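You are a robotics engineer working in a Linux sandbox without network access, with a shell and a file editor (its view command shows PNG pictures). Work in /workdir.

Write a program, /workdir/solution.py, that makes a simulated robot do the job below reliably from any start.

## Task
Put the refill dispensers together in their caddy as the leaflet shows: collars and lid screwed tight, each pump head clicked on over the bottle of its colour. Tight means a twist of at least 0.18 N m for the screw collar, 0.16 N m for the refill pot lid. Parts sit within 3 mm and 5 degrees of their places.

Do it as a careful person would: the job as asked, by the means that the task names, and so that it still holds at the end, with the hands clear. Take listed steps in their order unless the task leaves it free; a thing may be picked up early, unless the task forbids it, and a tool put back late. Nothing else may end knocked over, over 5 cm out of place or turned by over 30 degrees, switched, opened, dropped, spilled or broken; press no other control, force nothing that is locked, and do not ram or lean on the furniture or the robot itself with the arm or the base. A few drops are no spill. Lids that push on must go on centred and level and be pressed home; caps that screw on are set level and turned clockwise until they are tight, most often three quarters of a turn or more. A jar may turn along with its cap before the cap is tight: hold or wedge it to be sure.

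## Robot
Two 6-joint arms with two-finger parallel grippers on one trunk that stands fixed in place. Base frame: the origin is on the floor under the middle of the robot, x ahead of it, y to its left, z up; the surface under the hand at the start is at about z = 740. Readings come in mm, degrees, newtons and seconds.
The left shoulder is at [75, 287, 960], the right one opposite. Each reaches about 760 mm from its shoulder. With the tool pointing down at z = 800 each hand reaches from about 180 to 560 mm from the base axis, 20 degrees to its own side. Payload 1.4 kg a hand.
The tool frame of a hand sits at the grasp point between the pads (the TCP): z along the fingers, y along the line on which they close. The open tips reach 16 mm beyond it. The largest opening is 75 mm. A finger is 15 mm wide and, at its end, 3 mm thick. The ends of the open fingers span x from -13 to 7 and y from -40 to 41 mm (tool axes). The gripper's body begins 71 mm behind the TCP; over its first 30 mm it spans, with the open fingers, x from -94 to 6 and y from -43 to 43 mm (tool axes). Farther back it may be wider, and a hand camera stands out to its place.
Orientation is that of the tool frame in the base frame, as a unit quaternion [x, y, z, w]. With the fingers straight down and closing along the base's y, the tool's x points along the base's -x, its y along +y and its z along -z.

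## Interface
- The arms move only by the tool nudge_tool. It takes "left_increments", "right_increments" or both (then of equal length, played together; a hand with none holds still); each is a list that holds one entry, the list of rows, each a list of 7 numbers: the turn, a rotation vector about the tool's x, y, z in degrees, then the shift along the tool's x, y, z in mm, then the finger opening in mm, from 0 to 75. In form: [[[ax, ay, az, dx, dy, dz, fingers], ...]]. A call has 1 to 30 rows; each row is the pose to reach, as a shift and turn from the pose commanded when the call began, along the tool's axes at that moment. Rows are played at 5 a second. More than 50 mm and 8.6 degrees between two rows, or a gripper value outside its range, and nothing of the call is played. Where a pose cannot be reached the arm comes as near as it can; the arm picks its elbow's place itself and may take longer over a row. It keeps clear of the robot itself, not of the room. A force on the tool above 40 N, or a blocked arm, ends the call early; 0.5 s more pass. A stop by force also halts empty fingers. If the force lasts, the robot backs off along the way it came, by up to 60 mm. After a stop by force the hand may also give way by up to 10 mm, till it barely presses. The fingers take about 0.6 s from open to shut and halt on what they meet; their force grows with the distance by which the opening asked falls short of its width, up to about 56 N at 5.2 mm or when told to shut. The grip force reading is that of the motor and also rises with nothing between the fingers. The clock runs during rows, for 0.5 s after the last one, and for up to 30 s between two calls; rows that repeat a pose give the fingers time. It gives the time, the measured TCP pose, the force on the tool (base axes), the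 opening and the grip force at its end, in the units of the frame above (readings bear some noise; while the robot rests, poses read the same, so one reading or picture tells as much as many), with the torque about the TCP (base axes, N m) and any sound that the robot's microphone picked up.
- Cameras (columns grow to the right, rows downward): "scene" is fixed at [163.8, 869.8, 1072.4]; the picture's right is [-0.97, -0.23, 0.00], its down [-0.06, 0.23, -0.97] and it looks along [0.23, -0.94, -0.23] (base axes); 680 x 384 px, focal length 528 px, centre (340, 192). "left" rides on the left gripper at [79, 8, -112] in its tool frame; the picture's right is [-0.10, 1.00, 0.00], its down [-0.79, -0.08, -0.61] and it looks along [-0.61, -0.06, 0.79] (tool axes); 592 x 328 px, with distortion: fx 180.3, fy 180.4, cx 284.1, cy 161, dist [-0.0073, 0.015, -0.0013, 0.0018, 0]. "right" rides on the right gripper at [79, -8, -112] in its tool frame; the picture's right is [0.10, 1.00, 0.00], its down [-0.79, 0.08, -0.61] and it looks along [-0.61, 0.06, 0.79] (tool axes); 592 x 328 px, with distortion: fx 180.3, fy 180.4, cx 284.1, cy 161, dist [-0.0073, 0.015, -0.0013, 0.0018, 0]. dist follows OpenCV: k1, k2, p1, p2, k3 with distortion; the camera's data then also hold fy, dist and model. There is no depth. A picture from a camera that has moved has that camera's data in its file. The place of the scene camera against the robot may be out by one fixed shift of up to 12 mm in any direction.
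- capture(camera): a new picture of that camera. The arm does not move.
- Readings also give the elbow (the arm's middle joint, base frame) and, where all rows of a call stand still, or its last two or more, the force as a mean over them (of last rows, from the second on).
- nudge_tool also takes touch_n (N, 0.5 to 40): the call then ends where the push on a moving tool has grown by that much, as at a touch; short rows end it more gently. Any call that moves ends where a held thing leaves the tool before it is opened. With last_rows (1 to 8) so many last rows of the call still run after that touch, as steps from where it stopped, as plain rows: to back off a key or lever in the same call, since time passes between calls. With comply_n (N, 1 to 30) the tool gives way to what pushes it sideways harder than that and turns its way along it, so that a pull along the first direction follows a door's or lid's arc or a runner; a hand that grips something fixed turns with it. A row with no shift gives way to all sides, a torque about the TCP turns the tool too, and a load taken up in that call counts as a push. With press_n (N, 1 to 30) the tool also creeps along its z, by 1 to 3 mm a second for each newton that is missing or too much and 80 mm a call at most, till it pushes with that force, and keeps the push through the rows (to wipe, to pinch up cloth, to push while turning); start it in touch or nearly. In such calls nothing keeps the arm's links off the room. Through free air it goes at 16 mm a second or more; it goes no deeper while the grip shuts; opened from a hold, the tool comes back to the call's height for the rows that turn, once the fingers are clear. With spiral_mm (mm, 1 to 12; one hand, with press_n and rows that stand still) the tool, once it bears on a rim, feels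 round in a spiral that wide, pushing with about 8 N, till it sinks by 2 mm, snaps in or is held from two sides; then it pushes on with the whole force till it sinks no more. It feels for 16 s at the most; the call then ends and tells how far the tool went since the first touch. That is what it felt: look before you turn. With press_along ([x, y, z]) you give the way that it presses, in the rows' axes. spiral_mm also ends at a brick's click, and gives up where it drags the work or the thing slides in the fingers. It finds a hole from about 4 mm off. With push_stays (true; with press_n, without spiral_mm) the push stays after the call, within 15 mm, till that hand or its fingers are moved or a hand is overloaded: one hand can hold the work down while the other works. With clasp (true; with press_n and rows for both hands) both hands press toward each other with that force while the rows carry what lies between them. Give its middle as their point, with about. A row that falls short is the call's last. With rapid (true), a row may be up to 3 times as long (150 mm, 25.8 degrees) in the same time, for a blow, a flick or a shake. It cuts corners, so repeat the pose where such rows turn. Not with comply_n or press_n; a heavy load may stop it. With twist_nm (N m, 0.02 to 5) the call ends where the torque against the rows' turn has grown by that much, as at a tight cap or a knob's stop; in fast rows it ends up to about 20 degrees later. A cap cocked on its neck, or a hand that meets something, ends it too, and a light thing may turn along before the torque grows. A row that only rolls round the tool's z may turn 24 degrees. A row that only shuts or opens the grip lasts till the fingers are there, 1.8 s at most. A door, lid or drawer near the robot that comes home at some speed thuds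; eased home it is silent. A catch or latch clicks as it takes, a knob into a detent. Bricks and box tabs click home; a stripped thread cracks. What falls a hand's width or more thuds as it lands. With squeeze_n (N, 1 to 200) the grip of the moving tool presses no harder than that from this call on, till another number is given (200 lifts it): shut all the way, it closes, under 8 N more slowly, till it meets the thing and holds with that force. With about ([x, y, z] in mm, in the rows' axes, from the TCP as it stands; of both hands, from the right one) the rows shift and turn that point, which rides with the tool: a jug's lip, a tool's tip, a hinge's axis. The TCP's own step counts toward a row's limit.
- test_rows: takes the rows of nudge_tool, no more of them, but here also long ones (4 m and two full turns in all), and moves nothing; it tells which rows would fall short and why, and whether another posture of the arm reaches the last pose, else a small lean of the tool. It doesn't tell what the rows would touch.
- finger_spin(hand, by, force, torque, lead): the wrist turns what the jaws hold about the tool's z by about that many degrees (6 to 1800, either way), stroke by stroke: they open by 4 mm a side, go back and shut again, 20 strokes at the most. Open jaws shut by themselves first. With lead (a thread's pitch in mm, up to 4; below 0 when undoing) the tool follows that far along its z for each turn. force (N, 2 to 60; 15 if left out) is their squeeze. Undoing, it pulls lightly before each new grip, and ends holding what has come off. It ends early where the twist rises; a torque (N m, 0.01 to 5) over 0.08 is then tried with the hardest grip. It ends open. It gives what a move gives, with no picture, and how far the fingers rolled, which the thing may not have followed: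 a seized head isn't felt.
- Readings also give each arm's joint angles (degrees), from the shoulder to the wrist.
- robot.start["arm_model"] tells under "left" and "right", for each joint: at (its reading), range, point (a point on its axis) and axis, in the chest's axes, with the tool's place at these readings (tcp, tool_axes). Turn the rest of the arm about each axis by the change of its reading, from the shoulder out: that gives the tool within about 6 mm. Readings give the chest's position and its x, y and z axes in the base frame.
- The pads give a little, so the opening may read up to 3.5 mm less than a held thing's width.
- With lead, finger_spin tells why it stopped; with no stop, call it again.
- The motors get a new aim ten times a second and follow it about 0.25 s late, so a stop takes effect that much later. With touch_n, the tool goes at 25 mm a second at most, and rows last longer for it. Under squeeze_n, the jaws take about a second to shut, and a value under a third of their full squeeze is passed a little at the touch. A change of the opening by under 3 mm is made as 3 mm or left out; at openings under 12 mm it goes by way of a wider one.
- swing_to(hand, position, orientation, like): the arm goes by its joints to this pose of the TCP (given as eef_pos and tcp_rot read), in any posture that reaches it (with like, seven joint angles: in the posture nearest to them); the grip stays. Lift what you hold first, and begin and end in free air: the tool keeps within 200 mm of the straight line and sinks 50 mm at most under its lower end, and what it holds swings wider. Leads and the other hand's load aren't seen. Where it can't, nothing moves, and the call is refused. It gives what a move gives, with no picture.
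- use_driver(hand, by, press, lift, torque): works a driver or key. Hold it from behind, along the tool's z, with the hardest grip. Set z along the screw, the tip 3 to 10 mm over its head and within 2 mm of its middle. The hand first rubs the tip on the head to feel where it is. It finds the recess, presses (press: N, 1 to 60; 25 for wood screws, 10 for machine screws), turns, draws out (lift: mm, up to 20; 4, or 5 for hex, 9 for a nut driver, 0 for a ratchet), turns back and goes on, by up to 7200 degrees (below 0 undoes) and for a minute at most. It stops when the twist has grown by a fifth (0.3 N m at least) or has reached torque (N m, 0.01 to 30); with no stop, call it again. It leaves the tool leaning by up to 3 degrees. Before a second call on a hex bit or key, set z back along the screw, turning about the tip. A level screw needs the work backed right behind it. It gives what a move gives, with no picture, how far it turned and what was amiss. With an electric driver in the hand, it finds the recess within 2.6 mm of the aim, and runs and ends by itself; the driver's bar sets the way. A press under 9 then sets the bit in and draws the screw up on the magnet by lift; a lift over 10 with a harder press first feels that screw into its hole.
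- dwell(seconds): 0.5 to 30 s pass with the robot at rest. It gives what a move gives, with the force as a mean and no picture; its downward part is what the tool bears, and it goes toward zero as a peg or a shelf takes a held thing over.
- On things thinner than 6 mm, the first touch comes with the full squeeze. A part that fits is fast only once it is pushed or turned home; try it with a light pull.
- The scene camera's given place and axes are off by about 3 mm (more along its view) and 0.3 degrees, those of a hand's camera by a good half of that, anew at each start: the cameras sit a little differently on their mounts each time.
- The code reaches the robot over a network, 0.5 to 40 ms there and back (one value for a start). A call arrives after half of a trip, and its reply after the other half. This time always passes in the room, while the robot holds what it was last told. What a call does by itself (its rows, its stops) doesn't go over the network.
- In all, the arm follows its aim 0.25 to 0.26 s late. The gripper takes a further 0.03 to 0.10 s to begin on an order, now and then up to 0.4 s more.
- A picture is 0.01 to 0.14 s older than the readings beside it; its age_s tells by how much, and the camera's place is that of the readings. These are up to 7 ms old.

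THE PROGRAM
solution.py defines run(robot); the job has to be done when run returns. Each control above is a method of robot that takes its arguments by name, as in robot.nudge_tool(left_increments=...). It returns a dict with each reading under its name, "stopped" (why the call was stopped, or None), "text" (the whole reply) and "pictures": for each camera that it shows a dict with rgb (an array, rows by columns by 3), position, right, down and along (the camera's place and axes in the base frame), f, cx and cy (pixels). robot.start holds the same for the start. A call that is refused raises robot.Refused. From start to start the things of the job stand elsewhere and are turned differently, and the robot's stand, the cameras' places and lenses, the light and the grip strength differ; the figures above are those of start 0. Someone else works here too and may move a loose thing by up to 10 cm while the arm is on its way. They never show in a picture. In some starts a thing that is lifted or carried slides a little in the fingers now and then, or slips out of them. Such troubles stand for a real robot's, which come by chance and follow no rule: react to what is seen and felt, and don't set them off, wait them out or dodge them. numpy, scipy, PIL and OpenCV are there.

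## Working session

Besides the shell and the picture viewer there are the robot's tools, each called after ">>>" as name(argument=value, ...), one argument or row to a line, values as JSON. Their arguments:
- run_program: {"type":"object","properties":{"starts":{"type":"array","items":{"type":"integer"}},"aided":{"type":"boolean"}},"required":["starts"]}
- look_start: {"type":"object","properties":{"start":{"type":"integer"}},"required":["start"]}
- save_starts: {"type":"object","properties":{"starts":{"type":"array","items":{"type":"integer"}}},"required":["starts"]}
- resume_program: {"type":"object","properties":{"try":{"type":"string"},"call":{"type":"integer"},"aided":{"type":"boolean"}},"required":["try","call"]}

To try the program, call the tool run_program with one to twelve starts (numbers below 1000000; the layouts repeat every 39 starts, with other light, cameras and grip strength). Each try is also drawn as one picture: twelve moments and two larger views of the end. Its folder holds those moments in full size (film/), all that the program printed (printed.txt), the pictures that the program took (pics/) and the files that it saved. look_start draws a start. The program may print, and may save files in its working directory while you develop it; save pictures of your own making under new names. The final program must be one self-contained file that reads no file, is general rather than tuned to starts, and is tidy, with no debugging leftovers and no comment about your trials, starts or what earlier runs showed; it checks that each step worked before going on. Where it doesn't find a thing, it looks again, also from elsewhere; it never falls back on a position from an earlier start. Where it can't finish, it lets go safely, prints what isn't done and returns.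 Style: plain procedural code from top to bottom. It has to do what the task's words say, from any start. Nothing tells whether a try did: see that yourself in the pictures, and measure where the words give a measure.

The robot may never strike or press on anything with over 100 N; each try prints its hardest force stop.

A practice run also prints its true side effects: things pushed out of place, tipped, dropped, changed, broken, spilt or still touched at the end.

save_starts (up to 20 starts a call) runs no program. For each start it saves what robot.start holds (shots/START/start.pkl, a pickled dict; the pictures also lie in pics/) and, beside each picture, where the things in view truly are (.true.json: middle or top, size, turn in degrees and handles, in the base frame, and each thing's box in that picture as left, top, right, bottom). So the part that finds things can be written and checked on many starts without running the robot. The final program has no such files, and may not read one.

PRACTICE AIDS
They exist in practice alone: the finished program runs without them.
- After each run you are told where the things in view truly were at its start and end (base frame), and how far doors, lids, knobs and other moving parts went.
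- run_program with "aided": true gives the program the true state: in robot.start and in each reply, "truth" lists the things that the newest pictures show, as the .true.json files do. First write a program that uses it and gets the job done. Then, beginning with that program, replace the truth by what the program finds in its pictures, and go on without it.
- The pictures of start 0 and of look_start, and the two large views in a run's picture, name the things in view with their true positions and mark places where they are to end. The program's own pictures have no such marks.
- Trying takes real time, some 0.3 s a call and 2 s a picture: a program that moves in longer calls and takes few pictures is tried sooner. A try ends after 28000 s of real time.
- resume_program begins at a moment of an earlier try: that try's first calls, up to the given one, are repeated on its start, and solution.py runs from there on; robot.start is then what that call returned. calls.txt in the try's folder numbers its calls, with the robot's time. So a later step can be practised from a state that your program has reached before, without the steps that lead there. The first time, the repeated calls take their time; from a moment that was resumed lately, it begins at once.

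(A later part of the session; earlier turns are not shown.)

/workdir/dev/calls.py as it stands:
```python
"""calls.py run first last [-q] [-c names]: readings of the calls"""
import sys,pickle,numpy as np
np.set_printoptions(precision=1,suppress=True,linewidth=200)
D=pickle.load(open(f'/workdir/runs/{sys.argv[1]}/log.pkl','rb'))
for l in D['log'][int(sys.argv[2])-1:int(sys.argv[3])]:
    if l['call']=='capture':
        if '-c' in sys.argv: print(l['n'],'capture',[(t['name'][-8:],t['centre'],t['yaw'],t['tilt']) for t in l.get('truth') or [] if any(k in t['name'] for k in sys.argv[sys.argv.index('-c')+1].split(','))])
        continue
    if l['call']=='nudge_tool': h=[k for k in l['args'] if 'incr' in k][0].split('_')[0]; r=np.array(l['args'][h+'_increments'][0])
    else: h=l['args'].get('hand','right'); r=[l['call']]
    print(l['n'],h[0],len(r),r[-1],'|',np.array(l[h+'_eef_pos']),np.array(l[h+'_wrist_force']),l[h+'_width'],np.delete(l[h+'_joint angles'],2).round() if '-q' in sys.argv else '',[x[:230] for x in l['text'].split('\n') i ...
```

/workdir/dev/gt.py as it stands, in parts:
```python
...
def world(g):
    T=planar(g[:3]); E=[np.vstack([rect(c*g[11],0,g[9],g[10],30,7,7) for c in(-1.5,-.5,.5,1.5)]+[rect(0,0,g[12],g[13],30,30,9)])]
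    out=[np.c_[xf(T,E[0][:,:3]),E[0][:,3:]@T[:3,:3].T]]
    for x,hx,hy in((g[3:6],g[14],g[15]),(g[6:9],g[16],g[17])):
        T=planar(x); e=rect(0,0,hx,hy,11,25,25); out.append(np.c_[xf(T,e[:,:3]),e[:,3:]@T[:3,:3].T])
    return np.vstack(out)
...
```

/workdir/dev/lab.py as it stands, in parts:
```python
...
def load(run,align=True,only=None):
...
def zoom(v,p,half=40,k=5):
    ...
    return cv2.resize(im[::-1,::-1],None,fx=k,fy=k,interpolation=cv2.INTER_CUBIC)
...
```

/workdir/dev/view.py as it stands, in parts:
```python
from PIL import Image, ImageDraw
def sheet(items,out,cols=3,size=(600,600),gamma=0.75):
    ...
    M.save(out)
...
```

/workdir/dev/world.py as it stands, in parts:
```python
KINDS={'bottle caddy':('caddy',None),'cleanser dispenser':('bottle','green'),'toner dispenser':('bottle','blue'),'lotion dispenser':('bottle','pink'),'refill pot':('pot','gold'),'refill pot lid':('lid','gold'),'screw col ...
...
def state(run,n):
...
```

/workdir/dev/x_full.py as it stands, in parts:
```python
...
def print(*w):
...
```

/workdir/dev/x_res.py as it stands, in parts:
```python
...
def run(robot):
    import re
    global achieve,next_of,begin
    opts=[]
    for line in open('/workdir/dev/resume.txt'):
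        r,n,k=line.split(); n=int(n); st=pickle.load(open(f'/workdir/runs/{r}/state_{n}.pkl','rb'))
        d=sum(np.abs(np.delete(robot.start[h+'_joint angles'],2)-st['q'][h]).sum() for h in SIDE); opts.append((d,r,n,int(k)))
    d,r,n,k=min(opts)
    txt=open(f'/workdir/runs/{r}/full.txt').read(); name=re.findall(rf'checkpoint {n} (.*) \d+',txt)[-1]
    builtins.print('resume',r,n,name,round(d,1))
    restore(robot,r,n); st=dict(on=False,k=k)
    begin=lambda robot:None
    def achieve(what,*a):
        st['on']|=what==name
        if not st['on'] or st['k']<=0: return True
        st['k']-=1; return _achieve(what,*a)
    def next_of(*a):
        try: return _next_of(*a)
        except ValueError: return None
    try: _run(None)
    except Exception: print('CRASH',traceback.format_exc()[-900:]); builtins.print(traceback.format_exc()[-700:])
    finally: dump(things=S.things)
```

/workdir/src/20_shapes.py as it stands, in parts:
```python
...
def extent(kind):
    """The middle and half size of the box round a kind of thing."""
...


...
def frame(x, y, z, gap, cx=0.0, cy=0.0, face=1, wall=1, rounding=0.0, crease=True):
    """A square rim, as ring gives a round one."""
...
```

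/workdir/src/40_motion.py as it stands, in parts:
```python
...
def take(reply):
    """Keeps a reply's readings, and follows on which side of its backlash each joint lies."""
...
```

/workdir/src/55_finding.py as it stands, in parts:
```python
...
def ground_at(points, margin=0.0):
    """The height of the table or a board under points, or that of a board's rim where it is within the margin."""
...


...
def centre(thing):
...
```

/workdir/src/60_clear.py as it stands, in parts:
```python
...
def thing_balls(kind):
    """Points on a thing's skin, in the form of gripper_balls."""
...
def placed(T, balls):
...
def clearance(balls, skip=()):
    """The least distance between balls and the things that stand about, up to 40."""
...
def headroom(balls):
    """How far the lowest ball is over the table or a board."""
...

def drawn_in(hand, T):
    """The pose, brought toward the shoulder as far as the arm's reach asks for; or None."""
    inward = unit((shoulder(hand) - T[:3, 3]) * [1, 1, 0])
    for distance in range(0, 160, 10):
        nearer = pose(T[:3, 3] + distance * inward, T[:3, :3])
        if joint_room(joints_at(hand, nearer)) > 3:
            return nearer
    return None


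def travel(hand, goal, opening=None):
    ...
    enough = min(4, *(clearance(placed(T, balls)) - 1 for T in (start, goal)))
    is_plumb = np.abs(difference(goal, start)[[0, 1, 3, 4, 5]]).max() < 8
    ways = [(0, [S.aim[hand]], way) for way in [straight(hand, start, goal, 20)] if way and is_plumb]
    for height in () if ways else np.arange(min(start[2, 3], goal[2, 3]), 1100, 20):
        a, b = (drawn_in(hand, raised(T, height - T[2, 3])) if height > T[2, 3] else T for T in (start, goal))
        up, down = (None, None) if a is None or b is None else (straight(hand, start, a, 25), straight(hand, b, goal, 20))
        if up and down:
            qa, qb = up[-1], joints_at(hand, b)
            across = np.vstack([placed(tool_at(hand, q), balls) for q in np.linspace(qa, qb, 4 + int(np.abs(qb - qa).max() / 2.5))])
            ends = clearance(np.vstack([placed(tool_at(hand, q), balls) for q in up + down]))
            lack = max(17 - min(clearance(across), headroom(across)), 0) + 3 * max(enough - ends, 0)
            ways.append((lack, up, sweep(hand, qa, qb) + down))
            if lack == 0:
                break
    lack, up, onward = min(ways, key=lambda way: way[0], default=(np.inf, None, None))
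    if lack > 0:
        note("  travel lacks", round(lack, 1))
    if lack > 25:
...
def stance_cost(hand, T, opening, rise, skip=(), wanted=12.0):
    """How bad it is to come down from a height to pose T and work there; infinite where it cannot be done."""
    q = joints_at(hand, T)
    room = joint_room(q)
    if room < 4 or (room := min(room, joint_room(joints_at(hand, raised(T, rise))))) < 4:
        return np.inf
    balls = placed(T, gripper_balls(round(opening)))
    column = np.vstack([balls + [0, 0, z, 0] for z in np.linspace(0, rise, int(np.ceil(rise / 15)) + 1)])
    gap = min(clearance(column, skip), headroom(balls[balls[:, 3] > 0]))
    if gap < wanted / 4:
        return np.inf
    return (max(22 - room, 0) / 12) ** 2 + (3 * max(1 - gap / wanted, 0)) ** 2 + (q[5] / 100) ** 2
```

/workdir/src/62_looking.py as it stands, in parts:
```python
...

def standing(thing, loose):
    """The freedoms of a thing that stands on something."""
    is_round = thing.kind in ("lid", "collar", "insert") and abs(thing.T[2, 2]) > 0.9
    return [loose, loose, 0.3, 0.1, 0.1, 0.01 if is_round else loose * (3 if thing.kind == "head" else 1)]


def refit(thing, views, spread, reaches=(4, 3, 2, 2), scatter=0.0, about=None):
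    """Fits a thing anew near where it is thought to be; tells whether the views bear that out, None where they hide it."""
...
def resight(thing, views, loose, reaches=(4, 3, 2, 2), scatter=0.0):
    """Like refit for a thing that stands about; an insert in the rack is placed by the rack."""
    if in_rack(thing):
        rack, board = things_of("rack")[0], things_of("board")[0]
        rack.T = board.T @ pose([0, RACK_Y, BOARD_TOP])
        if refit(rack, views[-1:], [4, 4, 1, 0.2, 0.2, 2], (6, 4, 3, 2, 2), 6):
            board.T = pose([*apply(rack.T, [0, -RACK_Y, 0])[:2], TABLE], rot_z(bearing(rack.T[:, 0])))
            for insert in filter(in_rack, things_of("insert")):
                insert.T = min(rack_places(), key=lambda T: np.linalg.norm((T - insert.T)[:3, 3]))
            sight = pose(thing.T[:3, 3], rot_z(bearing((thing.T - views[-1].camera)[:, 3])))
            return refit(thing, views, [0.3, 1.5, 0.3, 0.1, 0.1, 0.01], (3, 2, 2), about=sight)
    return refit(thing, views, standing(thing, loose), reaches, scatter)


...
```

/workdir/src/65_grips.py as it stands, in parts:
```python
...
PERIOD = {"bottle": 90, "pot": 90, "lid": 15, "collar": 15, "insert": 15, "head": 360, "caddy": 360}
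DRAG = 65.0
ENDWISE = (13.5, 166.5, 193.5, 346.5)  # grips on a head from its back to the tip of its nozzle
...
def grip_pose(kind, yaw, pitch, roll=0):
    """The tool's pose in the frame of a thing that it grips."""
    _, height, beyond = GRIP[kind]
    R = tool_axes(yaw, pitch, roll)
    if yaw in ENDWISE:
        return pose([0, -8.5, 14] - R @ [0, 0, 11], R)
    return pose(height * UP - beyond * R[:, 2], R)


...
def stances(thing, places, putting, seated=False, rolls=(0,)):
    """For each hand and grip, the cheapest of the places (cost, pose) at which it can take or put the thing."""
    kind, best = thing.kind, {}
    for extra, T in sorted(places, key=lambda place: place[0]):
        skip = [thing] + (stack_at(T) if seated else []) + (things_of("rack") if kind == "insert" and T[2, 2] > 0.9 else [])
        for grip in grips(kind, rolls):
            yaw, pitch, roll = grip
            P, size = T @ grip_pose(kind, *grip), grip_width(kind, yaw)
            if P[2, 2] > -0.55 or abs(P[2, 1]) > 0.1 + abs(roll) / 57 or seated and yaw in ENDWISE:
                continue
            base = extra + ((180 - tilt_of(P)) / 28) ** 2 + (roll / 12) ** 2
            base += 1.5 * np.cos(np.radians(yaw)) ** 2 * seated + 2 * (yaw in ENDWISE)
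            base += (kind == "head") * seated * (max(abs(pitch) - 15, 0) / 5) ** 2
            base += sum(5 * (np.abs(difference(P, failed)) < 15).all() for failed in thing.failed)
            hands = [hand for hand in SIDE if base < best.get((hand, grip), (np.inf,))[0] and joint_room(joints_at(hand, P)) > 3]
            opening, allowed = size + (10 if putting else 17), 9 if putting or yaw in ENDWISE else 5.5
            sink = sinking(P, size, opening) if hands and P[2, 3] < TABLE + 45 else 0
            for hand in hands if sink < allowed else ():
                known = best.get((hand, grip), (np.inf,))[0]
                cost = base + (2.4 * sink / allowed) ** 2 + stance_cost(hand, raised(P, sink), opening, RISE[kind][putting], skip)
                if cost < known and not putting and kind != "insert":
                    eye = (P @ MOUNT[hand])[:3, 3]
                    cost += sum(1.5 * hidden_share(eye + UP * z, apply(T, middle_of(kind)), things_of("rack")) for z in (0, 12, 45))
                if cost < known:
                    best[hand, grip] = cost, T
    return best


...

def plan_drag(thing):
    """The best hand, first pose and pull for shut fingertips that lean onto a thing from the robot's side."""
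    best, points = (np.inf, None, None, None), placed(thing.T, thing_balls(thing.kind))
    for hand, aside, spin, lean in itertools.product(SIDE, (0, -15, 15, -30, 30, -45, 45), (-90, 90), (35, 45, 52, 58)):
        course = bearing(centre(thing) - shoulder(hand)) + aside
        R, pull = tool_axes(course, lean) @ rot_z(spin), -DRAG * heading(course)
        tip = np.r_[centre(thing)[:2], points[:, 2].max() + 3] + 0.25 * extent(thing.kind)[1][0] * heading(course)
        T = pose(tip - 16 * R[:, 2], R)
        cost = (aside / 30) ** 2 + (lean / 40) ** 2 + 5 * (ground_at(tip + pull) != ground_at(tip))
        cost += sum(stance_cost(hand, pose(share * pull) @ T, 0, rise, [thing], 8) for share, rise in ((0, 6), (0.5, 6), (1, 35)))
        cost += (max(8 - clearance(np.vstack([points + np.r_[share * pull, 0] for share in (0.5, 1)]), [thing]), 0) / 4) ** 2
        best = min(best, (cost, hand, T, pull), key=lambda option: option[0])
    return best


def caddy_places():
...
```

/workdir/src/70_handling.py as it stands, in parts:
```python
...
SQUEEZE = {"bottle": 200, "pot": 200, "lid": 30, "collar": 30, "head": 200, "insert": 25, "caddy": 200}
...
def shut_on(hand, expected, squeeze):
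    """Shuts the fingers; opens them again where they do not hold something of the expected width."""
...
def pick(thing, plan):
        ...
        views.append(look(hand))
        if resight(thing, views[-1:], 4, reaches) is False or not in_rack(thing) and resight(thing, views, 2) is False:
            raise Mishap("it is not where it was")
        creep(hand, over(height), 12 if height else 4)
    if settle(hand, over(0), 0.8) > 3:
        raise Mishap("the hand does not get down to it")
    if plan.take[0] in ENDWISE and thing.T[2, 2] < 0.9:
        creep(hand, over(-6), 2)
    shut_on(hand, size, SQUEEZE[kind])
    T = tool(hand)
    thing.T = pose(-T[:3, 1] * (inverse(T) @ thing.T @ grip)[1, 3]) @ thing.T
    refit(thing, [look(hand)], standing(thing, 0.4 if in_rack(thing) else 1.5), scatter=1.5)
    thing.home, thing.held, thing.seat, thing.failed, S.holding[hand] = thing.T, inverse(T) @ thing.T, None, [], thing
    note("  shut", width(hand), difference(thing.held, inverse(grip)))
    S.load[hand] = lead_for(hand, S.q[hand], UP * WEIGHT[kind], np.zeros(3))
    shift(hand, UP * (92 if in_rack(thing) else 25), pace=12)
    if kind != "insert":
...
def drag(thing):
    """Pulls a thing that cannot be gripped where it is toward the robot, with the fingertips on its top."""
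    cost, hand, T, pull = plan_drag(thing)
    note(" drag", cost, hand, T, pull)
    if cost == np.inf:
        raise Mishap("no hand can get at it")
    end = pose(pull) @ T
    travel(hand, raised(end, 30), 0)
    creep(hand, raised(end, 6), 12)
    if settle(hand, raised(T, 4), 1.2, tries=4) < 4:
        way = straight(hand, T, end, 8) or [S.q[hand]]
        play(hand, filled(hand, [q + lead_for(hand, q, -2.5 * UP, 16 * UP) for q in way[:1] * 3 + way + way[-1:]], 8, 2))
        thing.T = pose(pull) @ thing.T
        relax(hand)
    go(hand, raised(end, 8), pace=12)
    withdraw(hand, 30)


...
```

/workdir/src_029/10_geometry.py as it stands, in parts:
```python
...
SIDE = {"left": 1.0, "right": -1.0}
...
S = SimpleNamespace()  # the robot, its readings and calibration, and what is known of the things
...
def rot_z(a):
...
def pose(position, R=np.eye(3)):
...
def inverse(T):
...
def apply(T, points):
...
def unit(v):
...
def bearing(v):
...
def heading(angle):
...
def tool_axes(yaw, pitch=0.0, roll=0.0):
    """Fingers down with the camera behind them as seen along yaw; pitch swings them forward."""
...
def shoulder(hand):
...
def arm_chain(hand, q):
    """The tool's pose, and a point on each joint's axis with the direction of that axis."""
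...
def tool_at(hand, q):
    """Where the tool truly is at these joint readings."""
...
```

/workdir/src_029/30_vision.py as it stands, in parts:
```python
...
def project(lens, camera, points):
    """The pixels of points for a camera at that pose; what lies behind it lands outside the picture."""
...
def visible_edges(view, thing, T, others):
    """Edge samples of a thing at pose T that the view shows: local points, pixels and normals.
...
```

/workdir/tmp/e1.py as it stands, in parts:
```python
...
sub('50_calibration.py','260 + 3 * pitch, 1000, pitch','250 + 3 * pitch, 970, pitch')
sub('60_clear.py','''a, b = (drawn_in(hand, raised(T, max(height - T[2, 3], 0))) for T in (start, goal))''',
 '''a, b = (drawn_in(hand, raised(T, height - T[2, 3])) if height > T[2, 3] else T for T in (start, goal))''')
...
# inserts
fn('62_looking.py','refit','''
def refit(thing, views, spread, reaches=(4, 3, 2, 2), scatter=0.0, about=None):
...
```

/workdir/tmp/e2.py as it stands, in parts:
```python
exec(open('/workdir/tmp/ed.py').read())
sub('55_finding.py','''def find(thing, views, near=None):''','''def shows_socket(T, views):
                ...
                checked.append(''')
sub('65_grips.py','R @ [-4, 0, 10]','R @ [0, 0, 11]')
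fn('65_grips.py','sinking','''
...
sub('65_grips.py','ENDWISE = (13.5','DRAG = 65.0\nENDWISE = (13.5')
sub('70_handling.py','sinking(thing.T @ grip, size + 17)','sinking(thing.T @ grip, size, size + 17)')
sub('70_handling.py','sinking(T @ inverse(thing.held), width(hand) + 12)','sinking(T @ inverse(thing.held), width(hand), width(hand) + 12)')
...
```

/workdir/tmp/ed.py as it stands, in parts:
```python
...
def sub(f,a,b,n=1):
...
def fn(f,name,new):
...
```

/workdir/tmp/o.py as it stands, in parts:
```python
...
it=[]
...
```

View /workdir/tmp/a.png

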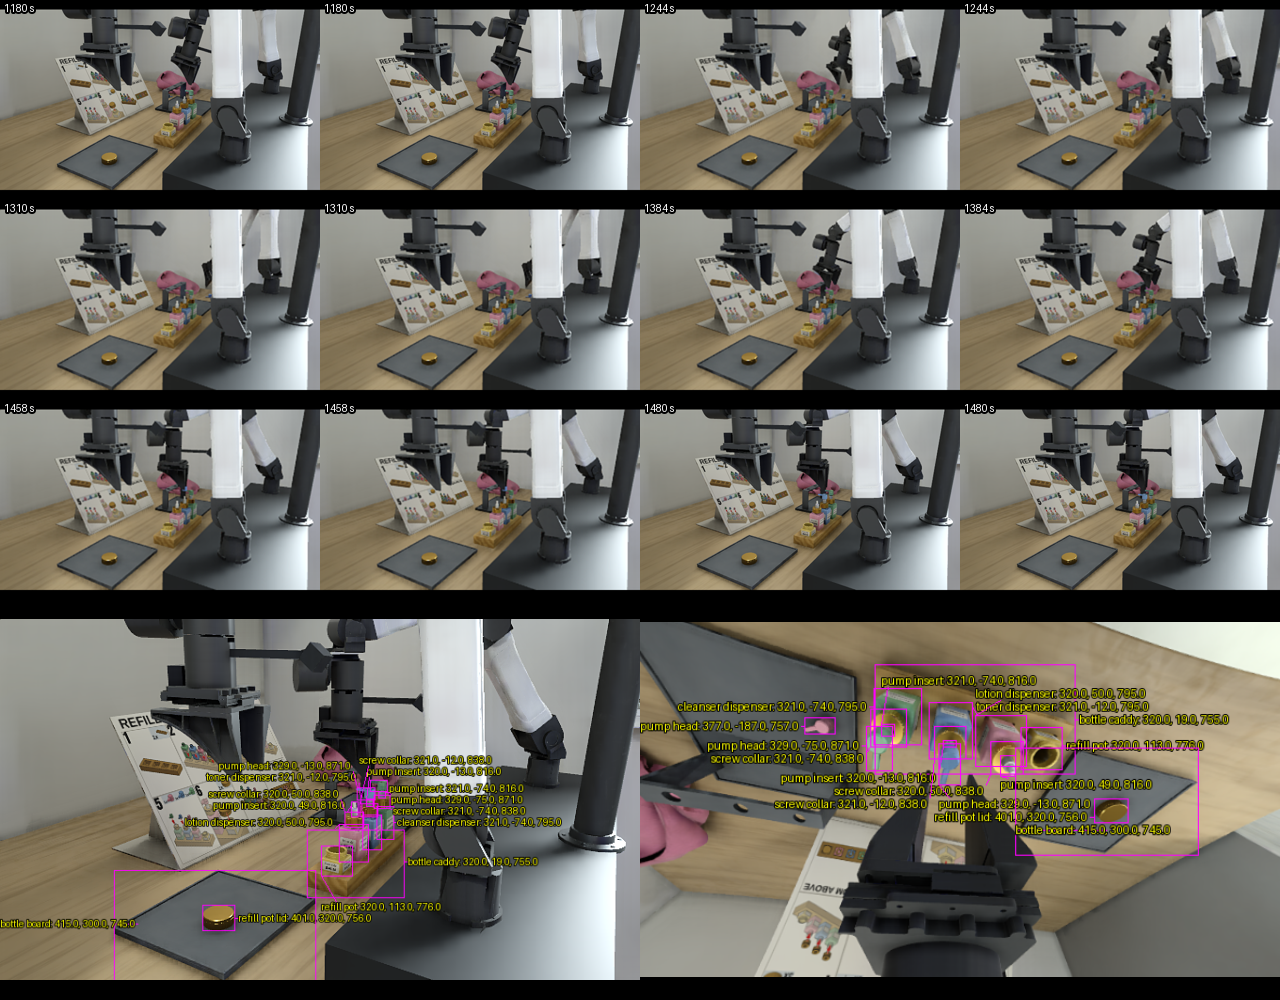

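```bash
cd /workdir; export OMP_NUM_THREADS=1 OPENBLAS_NUM_THREADS=1; cat tmp/o.py; python3 dev/calls.py 035_start55 30 40 -q | cut -c1-200; cat > tmp/t3.py <<'E'
exec(open('/workdir/dev/lab.py').read()); exec(open('/workdir/dev/world.py').read())
run=sys.argv[1]; ns=[int(n) for n in sys.argv[2].split(',')]; kind=sys.argv[3]; col=sys.argv[4] if len(sys.argv)>4 else None
D,V=load(run,False,ns); it=[]
for i,v in enumerate(V):
    nxt=[l for l in D['log'] if l['call']=='capture' and l['n']>v.n]; nxt=nxt[0]['things'] if nxt else v.things
    T=tool_at(v.hand,v.q); t=min((t for t in v.things if t[1]==kind and col in(None,t[2]) and t[3] is not None),key=lambda t:np.linalg.norm(t[3][:3,3]-T[:3,3]))
    P=t[3] if t[4] is None else T@t[4]; c=apply(P,extent(kind)[0]); half=40; k=4.5
    z=zoom(v,c,half,k); it.append((z,None,False,f'{v.n}')); z=z.copy(); u=np.round(project(v.lens,v.camera,np.array([c]))[0])+.5
    for Q,colr in ((P,(255,0,0)),):
        _,uv,_=visible_edges(v,SimpleNamespace(kind=kind),Q,[])
        for p in uv: cv2.circle(z,tuple(np.round((half-(p-u))*k-.5).astype(int)),1,colr,-1)
    it.append((z,None,False,''))
    print(v.n,c.round(1),round(bearing(P[:,0])),[(x['centre'],x['yaw'],x['tilt']) for x in v.truth if KINDS.get(x['name'],(0,))[0]==kind and np.linalg.norm(x['centre']-c)<50])
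sheet(it,'/workdir/tmp/a.png',4,(360,360),.8)
E
rm -f tmp/a.png; python3 tmp/t3.py 035_start55 29,31,33,43 head pink
```

```text
"""o.py run n,n,.. [kind]: whole pictures with the known things' edges"""
exec(open('/workdir/dev/lab.py').read())
it=[]
for a in sys.argv[1:]:
    run,ns=a.split(':'); D=pickle.load(open(f'/workdir/runs/{run}/log.pkl','rb')); caps=[l['n'] for l in D['log'] if l['call']=='capture']
    ns=[min(caps,key=lambda c:abs(c-int(n))) for n in ns.split(',')]; D,V=load(run,False,ns)
    for v in V:
        S.things=[SimpleNamespace(number=t[0],kind=t[1],colour=t[2],T=t[3] if t[4] is None else tool_at(v.hand,v.q)@t[4],held=t[4],seat=t[5]) for t in v.things if t[3] is not None]
        it.append((overlay(v,[(t,t.T) for t in S.things],2,None,S.things)[:,130:-200],None,False,f'{run[-2:]} {v.n}'))
sheet(it,'/workdir/tmp/a.png',2 if len(it)<5 else 3,(854,656) if len(it)<5 else (640,492),.8)
30 r 15 [-14.9 -33.4 -31.2   3.3 -20.9  37.5  52. ] | [ 365.1 -162.1  808.7] [ 0.1  0.8 -1.3] 52.0 [ 14.  12. 143.  -7.  59. -41.] 
32 r 6 [ 0.8  0.3  1.2 27.6  1.7 21.4 52. ] | [ 362.6 -165.   775. ] [-0.1 -0.4  1.2] 52.0 [ 13.  19. 146. -18.  59. -41.] 
34 r 6 [-0.3 -0.  -0.5  6.1  2.3 10.2 52. ] | [ 362.8 -163.8  764.3] [ 0.  -0.2  1.6] 52.0 [ 14.  22. 146. -21.  59. -40.] 
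35 r 6 [ 0.  -0.  -0.2  4.   0.   4.2 52. ] | [ 362.3 -163.6  758.6] [-0.3 -0.1  4.5] 52.0 [ 14.  24. 146. -23.  59. -41.] 
36 r 2 [ 0.1 -0.3  0.1 -1.8 -1.  -1.3  0. ] | [ 367.9 -160.3  764.6] [ 0.1 -0.1  1.8] 0.0 [ 13.  23. 146. -24.  58. -41.] 
37 r 2 [ 0.  0.  0.  0.  0.  0. 52.] | [ 363.3 -163.   759.4] [-0.3 -1.2  2. ] 51.6 [ 14.  24. 146. -23.  59. -41.] 
38 r 2 [ 0.1 -0.3 -0.2 -1.2 -0.6  0.2 52. ] | [ 364.3 -162.4  759.9] [-2.3  0.   0.7] 51.6 [ 14.  24. 146. -23.  59. -40.] 
39 r 9 [  0.2  -0.2   0.  -34.9  -2.7 -34.9  52. ] | [ 363.5 -163.2  806.6] [-0.3  1.3 -2.2] 51.6 [ 14.  12. 144.  -9.  59. -40.] 
40 r 20 [ -16.9   32.3  -26.8 -203.5  164.1   49.2   75. ] | [299.1  73.9 915.9] [-0.2 -1.5  0.4] 74.8 [ 58.  40.  65.  67.  82. -36.] Traceback (most recent call last):
  File "/workdir/tmp/t3.py", line 3, in <module>
    D,V=load(run,False,ns); it=[]
        ~~~~^^^^^^^^^^^^^^
  File "<string>", line 34, in load
KeyError: 29
```

View /workdir/tmp/a.png

```text
The path /workdir/tmp/a.png does not exist. Please provide a valid path.
```

```bash
cd /workdir; export OMP_NUM_THREADS=1 OPENBLAS_NUM_THREADS=1; grep -n "def pic_files" -A14 dev/view.py; ls runs/035_start55/pics | head -5; head -5 runs/035_start55/calls.txt; tail -3 runs/035_start55/calls.txt
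```

```text
13:def pic_files(run):
14-    import glob
15-    fs=sorted((int(f.split('/')[-1].split('_')[0]),f) for f in glob.glob(f'/workdir/runs/{run}/pics/*.png'))
16-    ns=[int(l.split()[0]) for l in open(f'/workdir/runs/{run}/calls.txt') if 'capture' in l]
17-    fs=[f for n,f in fs if n>0]
18-    return dict(zip(ns[len(ns)-len(fs):],fs))
868_right.json
868_right.png
871_right.json
871_right.png
873_right.json
1 3.0 s nudge_tool
2 5.1 s nudge_tool
3 6.9 s nudge_tool
4 6.9 s capture
5 9.3 s nudge_tool
882 1738.7 s nudge_tool
883 1740.6 s nudge_tool
884 1740.7 s capture
```

```bash
cd /workdir; export OMP_NUM_THREADS=1 OPENBLAS_NUM_THREADS=1; python3 - <<'E'
p='/workdir/dev/view.py'; s=open(p).read()
s=s.replace("    return dict(zip(ns[len(ns)-len(fs):],fs))","""    import re
    m=re.search(r'^resume \\S+ (\\d+)',open(f'/workdir/runs/{run}/printed.txt').read(),re.M); off=int(m[1]) if m else 0
    return {n-off:f for n,f in zip(ns[::-1],fs[::-1])}""")
open(p,'w').write(s)
E
rm -f tmp/a.png; python3 tmp/t3.py 035_start55 29,31,33,43 head pink
```

```text
29 [ 383.1 -152.4  755. ] -28 [([370.0, -152.0, 755.0], -29.0, 90)]
31 [ 383.4 -152.4  755. ] -29 [([370.0, -152.0, 755.0], -29.0, 90)]
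33 [ 381.7 -154.6  755. ] -30 [([370.0, -152.0, 755.0], -29.0, 90)]
43 [ 381.9 -153.6  754.3] -30 [([392.0, -139.0, 757.0], 5.0, 0)]
```

View /workdir/tmp/a.png

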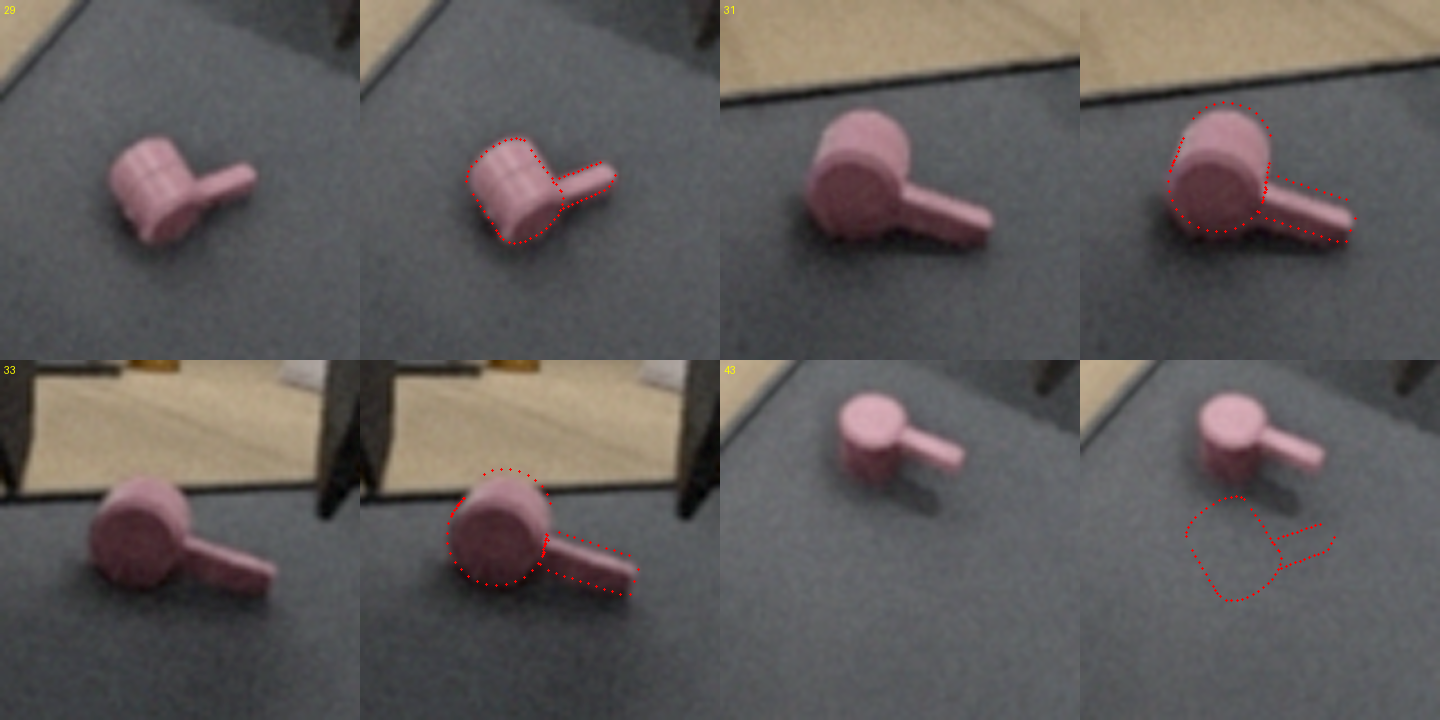

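```bash
cd /workdir; export OMP_NUM_THREADS=1 OPENBLAS_NUM_THREADS=1; cat > tmp/t4.py <<'E'
exec(open('/workdir/dev/lab.py').read()); exec(open('/workdir/dev/world.py').read())
for run,cap,ns,col in (('035_start55',31,(34,35,36,37),'pink'),('035_start55',9,(12,13,14,15),'pink'),('036_start54',87,(91,92,93,94),'blue')):
    D,V=load(run,False,[1]); L=D['log']; c=[l for l in L if l['call']=='capture' and l['n']>=cap][0]
    P=[t for t in c['things'] if t[1]=='head' and t[2]==col][0][3]; print(run,P[:3,3])
    for n in ns:
        T=tool_at('right',L[n]['q']['right']); w=L[n-1].get('right_width',0)
        W=inverse(P)@T
        print(n,L[n-1]['call'],w,[apply(W,[x,s*17.5,16]).round(1).tolist() for s in (1,-1) for x in (7,-6)],'ground',[round(apply(T,[x,s*17.5,16])[2],1) for s in (1,-1) for x in (7,-6)],L[n-1].get('right_wrist_force'))
E
python3 tmp/t4.py
```

```text
035_start55 [ 380.61 -140.48  756.99]
34 nudge_tool 52.0 [[-8.7, 8.1, 17.1], [0.3, 10.0, 7.9], [-0.6, -26.0, 17.7], [8.4, -24.1, 8.5]] ground [np.float64(750.4), np.float64(759.6), np.float64(750.3), np.float64(759.5)] [0.0, -0.2, 1.6]
35 nudge_tool 52.0 [[-14.3, 7.0, 17.4], [-5.3, 9.0, 8.3], [-6.2, -27.1, 18.0], [2.8, -25.1, 8.8]] ground [np.float64(744.7), np.float64(753.9), np.float64(744.6), np.float64(753.9)] [-0.3, -0.1, 4.5]
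36 nudge_tool 0.0 [[-7.8, 5.7, 11.2], [1.4, 8.0, 2.3], [0.9, -28.2, 11.4], [10.1, -25.9, 2.5]] ground [np.float64(750.8), np.float64(760.2), np.float64(751.2), np.float64(760.7)] [0.1, -0.1, 1.8]
37 nudge_tool 51.6 [[-13.4, 6.6, 16.3], [-4.4, 8.7, 7.2], [-5.2, -27.4, 16.9], [3.8, -25.3, 7.7]] ground [np.float64(745.5), np.float64(754.7), np.float64(745.5), np.float64(754.8)] [-0.3, -1.2, 2.0]
035_start55 [ 291.   -189.47  748.99]
12 nudge_tool 52.0 [[-6.9, 5.9, 23.4], [-8.8, 6.1, 10.6], [1.2, -28.1, 21.6], [-0.7, -27.9, 8.8]] ground [np.float64(743.6), np.float64(741.9), np.float64(743.6), np.float64(741.8)] [4.4, 2.5, -2.1]
13 nudge_tool 52.0 [[-12.7, 4.8, 23.8], [-14.5, 5.1, 10.9], [-4.5, -29.1, 21.9], [-6.3, -28.9, 9.1]] ground [np.float64(737.8), np.float64(736.1), np.float64(737.8), np.float64(736.1)] [0.8, -0.2, 1.9]
14 nudge_tool 33.2 [[-12.4, 4.8, 24.0], [-14.2, 5.1, 11.2], [-4.2, -29.2, 22.2], [-6.0, -28.9, 9.3]] ground [np.float64(738.0), np.float64(736.3), np.float64(738.1), np.float64(736.4)] [1.0, -0.6, -0.4]
15 capture 0 [[-12.4, 4.8, 24.0], [-14.2, 5.1, 11.2], [-4.2, -29.2, 22.2], [-6.0, -28.9, 9.3]] ground [np.float64(738.0), np.float64(736.3), np.float64(738.1), np.float64(736.4)] None
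036_start54 [ 405.04 -301.52  756.99]
91 nudge_tool 51.5 [[0.6, 8.2, 6.1], [8.3, 6.3, 16.4], [-7.7, -25.8, 5.8], [0.0, -27.7, 16.1]] ground [np.float64(758.3), np.float64(750.4), np.float64(758.4), np.float64(750.5)] [-1.7, 1.6, 0.8]
92 nudge_tool 51.5 [[1.7, 8.1, 5.8], [9.4, 6.2, 16.1], [-6.5, -25.9, 5.6], [1.2, -27.9, 15.9]] ground [np.float64(757.3), np.float64(749.3), np.float64(757.3), np.float64(749.3)] [-1.7, 0.9, 3.1]
93 nudge_tool 33.5 [[0.8, 8.1, 5.8], [8.5, 6.2, 16.1], [-7.5, -25.9, 5.5], [0.2, -27.8, 15.8]] ground [np.float64(758.1), np.float64(750.2), np.float64(758.2), np.float64(750.3)] [0.0, -0.1, 0.4]
94 capture 0 [[0.8, 8.1, 5.8], [8.5, 6.2, 16.1], [-7.5, -25.9, 5.5], [0.2, -27.8, 15.8]] ground [np.float64(758.1), np.float64(750.2), np.float64(758.2), np.float64(750.3)] None
```

```bash
cd /workdir; export OMP_NUM_THREADS=1 OPENBLAS_NUM_THREADS=1; cat > tmp/e3.py <<'E'
exec(open('/workdir/tmp/ed.py').read())
sub('60_clear.py','''def drawn_in(hand, T):''','''def arm_balls(hand, q):
    """Balls that make up the elbow, the forearm and the wrist's motors, in the base frame."""
    _, points, axes = arm_chain(hand, q + S.zero[hand])
    middles = [points[2], (points[2] + points[3]) / 2, points[3], points[4] + 55 * SIDE[hand] * axes[4]]
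    return placed(S.stand[hand], np.c_[middles, [55, 45, 45, 42]])


def drawn_in(hand, T):''')
sub('60_clear.py','''            across = np.vstack([placed(tool_at(hand, q), balls) for q in np.linspace(qa, qb, 4 + int(np.abs(qb - qa).max() / 2.5))])
''','''            across = np.vstack([part for q in np.linspace(qa, qb, 4 + int(np.abs(qb - qa).max() / 2.5))
                                for part in (placed(tool_at(hand, q), balls), arm_balls(hand, q) - [0, 0, 0, 12])])
''')
sub('60_clear.py','''    gap = min(clearance(column, skip), headroom(balls[balls[:, 3] > 0]))''','''    gap = min(clearance(np.vstack([column, arm_balls(hand, q)]), skip), headroom(balls[balls[:, 3] > 0]))''')
sub('65_grips.py','''pose([0, -8.5, 14] - R @ [0, 0, 11], R)''','''pose([0, -8.5, 11 if 0 < pitch < 75 else 13.5] - R @ [0, 0, 11], R)''')
sub('65_grips.py','''* seated + 2 * (yaw in ENDWISE)''','''* seated + (yaw in ENDWISE) * (2 + 8 * (P[2, 0] < -0.45 and not putting))''')
fn('65_grips.py','plan_drag','''
def plan_drag(thing):
    """The best hand, first pose and pull for shut fingertips that lean onto a thing's far edge from the robot's side."""
    best, points = (np.inf, None, None, None), placed(thing.T, thing_balls(thing.kind))
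    for hand, aside, spin, lean, short in itertools.product(SIDE, (0, -15, 15, -30, 30, -45, 45), (-90, 90), (45, 52, 58), (0, 7, 14)):
        course = bearing(centre(thing) - shoulder(hand)) + aside
        R, pull = tool_axes(course, lean) @ rot_z(spin), -DRAG * heading(course)
        beyond = ((points[:, :3] - centre(thing)) @ heading(course)).max() + 5 - short
        T = pose(np.r_[centre(thing)[:2], points[:, 2].max() + 3] + beyond * heading(course) - 16 * R[:, 2], R)
        cost = (aside / 30) ** 2 + (lean / 40) ** 2 + (short / 5) ** 2 + 5 * (ground_at(centre(thing) + pull) != ground_at(centre(thing)))
        cost += sum(stance_cost(hand, pose(share * pull) @ T, 0, rise, [thing], 8) for share, rise in ((0, 6), (0.5, 6), (1, 35)))
        cost += (max(8 - clearance(np.vstack([points + np.r_[share * pull, 0] for share in (0.5, 1)]), [thing]), 0) / 4) ** 2
        best = min(best, (cost, hand, T, pull), key=lambda option: option[0])
    return best
''')
sub('65_grips.py','DRAG = 65.0','DRAG = 75.0')
sub('70_handling.py','    shut_on(hand, size, SQUEEZE[kind])','    shut_on(hand, size, 20 if plan.take[0] in ENDWISE else SQUEEZE[kind])')
sub('62_looking.py','''    return refit(thing, views, standing(thing, loose), reaches, scatter)''','''    is_grazing = unit(views[-1].camera[:3, 3] - centre(thing))[2] < 0.45
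    return refit(thing, views, standing(thing, loose, 1.5 if is_grazing else 0.3), reaches, scatter)''')
sub('62_looking.py','def standing(thing, loose):','def standing(thing, loose, upward=0.3):')
sub('62_looking.py','[loose, loose, 0.3, 0.1, 0.1,','[loose, loose, upward, 0.1, 0.1,')
E
python3 tmp/e3.py; python3 - <<'E'
exec(open('/workdir/dev/lab.py').read()); exec(open('/workdir/dev/world.py').read())
state('029_start54',600)
for h in SIDE:
    q=np.array([-63,24,131,25,56,82.]); print(arm_balls(h,q), clearance(arm_balls(h,q)))
print(tool_axes(0,45)[2,0])
E
python3 tmp/p2.py
```

```text
[[ 114.94  423.37 1203.3    55.  ]
 [ 151.89  490.97 1103.44   45.  ]
 [ 188.85  558.57 1003.59   45.  ]
 [ 214.74  605.72  928.71   42.  ]] -52.72110163886941
[[ 115.09 -423.77 1199.81   55.  ]
 [ 149.6  -494.06 1100.94   45.  ]
 [ 184.11 -564.34 1002.07   45.  ]
 [ 206.63 -609.98  925.19   42.  ]] -20.980864317540437
-0.7071067811865475
029_start54
   [ 556. -354.  749.] 180 11 - | 42.8 r take (262, np.float64(-180.0), 0) put (262, np.float64(-180.0), 0) [ 315. -480.] t180 y0 20.4s
   [ 315. -480.  749.] 180 31 - | 33.9 r take (346.5, np.float64(142.5), 0) put (346.5, np.float64(135.0), 0) [ 405. -306.] t90 y-0 19.1s
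   [ 405. -315.  757.] 90 21 - | 14.9 r take (346.5, np.float64(52.5), 0) put (346.5, np.float64(45.0), 0) [ 375. -435.] t0 y30 13.4s
   [ 375. -435.  749.] 0 53 0.3 r take (278, np.float64(0.0), 0) put (278, np.float64(0.0), 0) [314. -14.] t0 y89 | - 0.4s
029_start55
   [ 282. -187.  749.] 90 3 - | 21.4 r take (13.5, np.float64(-97.5), 0) put (13.5, np.float64(-97.5), 0) [ 390. -216.] t90 y0 17.5s
   [ 390. -225.  757.] 90 25 - | 14.3 r take (193.5, np.float64(52.5), 0) put (193.5, np.float64(45.0), 0) [ 405. -225.] t0 y150 16.8s
   [ 405. -225.  757.] 0 51 1.5 r take (278, np.float64(15.0), 0) put (278, np.float64(15.0), 0) [313.  93.] t0 y90 | - 0.4s
[(343, 'a collar on the green bottle'), (384, 'the hands clear')] [41.06  1.29 -0.27]
029_start42
   [ 480. -251.  756.] 0 0 - | - 3.0s
   drag 6.13927484471658 right [-74.22  10.81  -0.  ] (np.float64(122.0), array([ 24.1 ,  42.77, 140.08, -58.63, 117.04, -77.05]))
   [ 406. -240.  756.] 0 103 1.4 r take (90, np.float64(-7.5), 0) put (255, np.float64(-7.5), 0) [312. -14.] t0 y90 | - 1.7s
```

```bash
cd /workdir; ls; ls src dev tmp | head -120; wc -l src/*.py
```

```text
dev
pics
runs
shots
solution.py
src
src_029
src_old3
src_old4
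start0
tmp
dev:
ba.py
base0.py
base1.py
build.py
cal.py
calls.py
dbg.py
eng0.py
gt.py
kin.py
kin0.py
lab.py
resume.txt
sh.py
view.py
world.py
x1.py
x2.py
x2lib.py
x3.py
x4.py
x5.py
x6.py
x_full.py
x_res.py
x_survey.py

src:
10_geometry.py
20_shapes.py
30_vision.py
35_colours.py
40_motion.py
50_calibration.py
55_finding.py
60_clear.py
62_looking.py
65_grips.py
70_handling.py
75_screwing.py
80_job.py

tmp:
a.png
a.py
al.py
b.png
b.py
b2.py
ba_005_start3.pkl
ba_005_start5.pkl
ba_005_start7.pkl
c.py
c2.py
cal.py
cal_full.py
cf_005_start3.pkl
cf_005_start5.pkl
cf_005_start7.pkl
cs.py
d.py
dims.py
e.py
e1.py
e2.py
e3.py
ed.py
f.py
far.py
g.py
gt_005_start3.pkl
gt_005_start5.pkl
gt_005_start7.pkl
h.py
h2.py
held.pkl
j.py
k.py
l.py
lay.py
logo.py
m.py
m0.png
m18.png
m27.png
m36.png
m9.png
mask.png
med_left.png
med_right.png
mk.py
mv.py
o.py
o1
o2
osc.py
p.py
p2.py
plan.py
q.py
r.py
r.txt
r2.py
rack.npy
s.py
s1.py
t.py
t1.py
t2.py
t3.py
t4.py
tab.py
v.py
w.py
   191 src/10_geometry.py
   170 src/20_shapes.py
   179 src/30_vision.py
    31 src/35_colours.py
   178 src/40_motion.py
   137 src/50_calibration.py
   229 src/55_finding.py
   134 src/60_clear.py
   191 src/62_looking.py
   174 src/65_grips.py
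   217 src/70_handling.py
    87 src/75_screwing.py
   246 src/80_job.py
  2164 total
```

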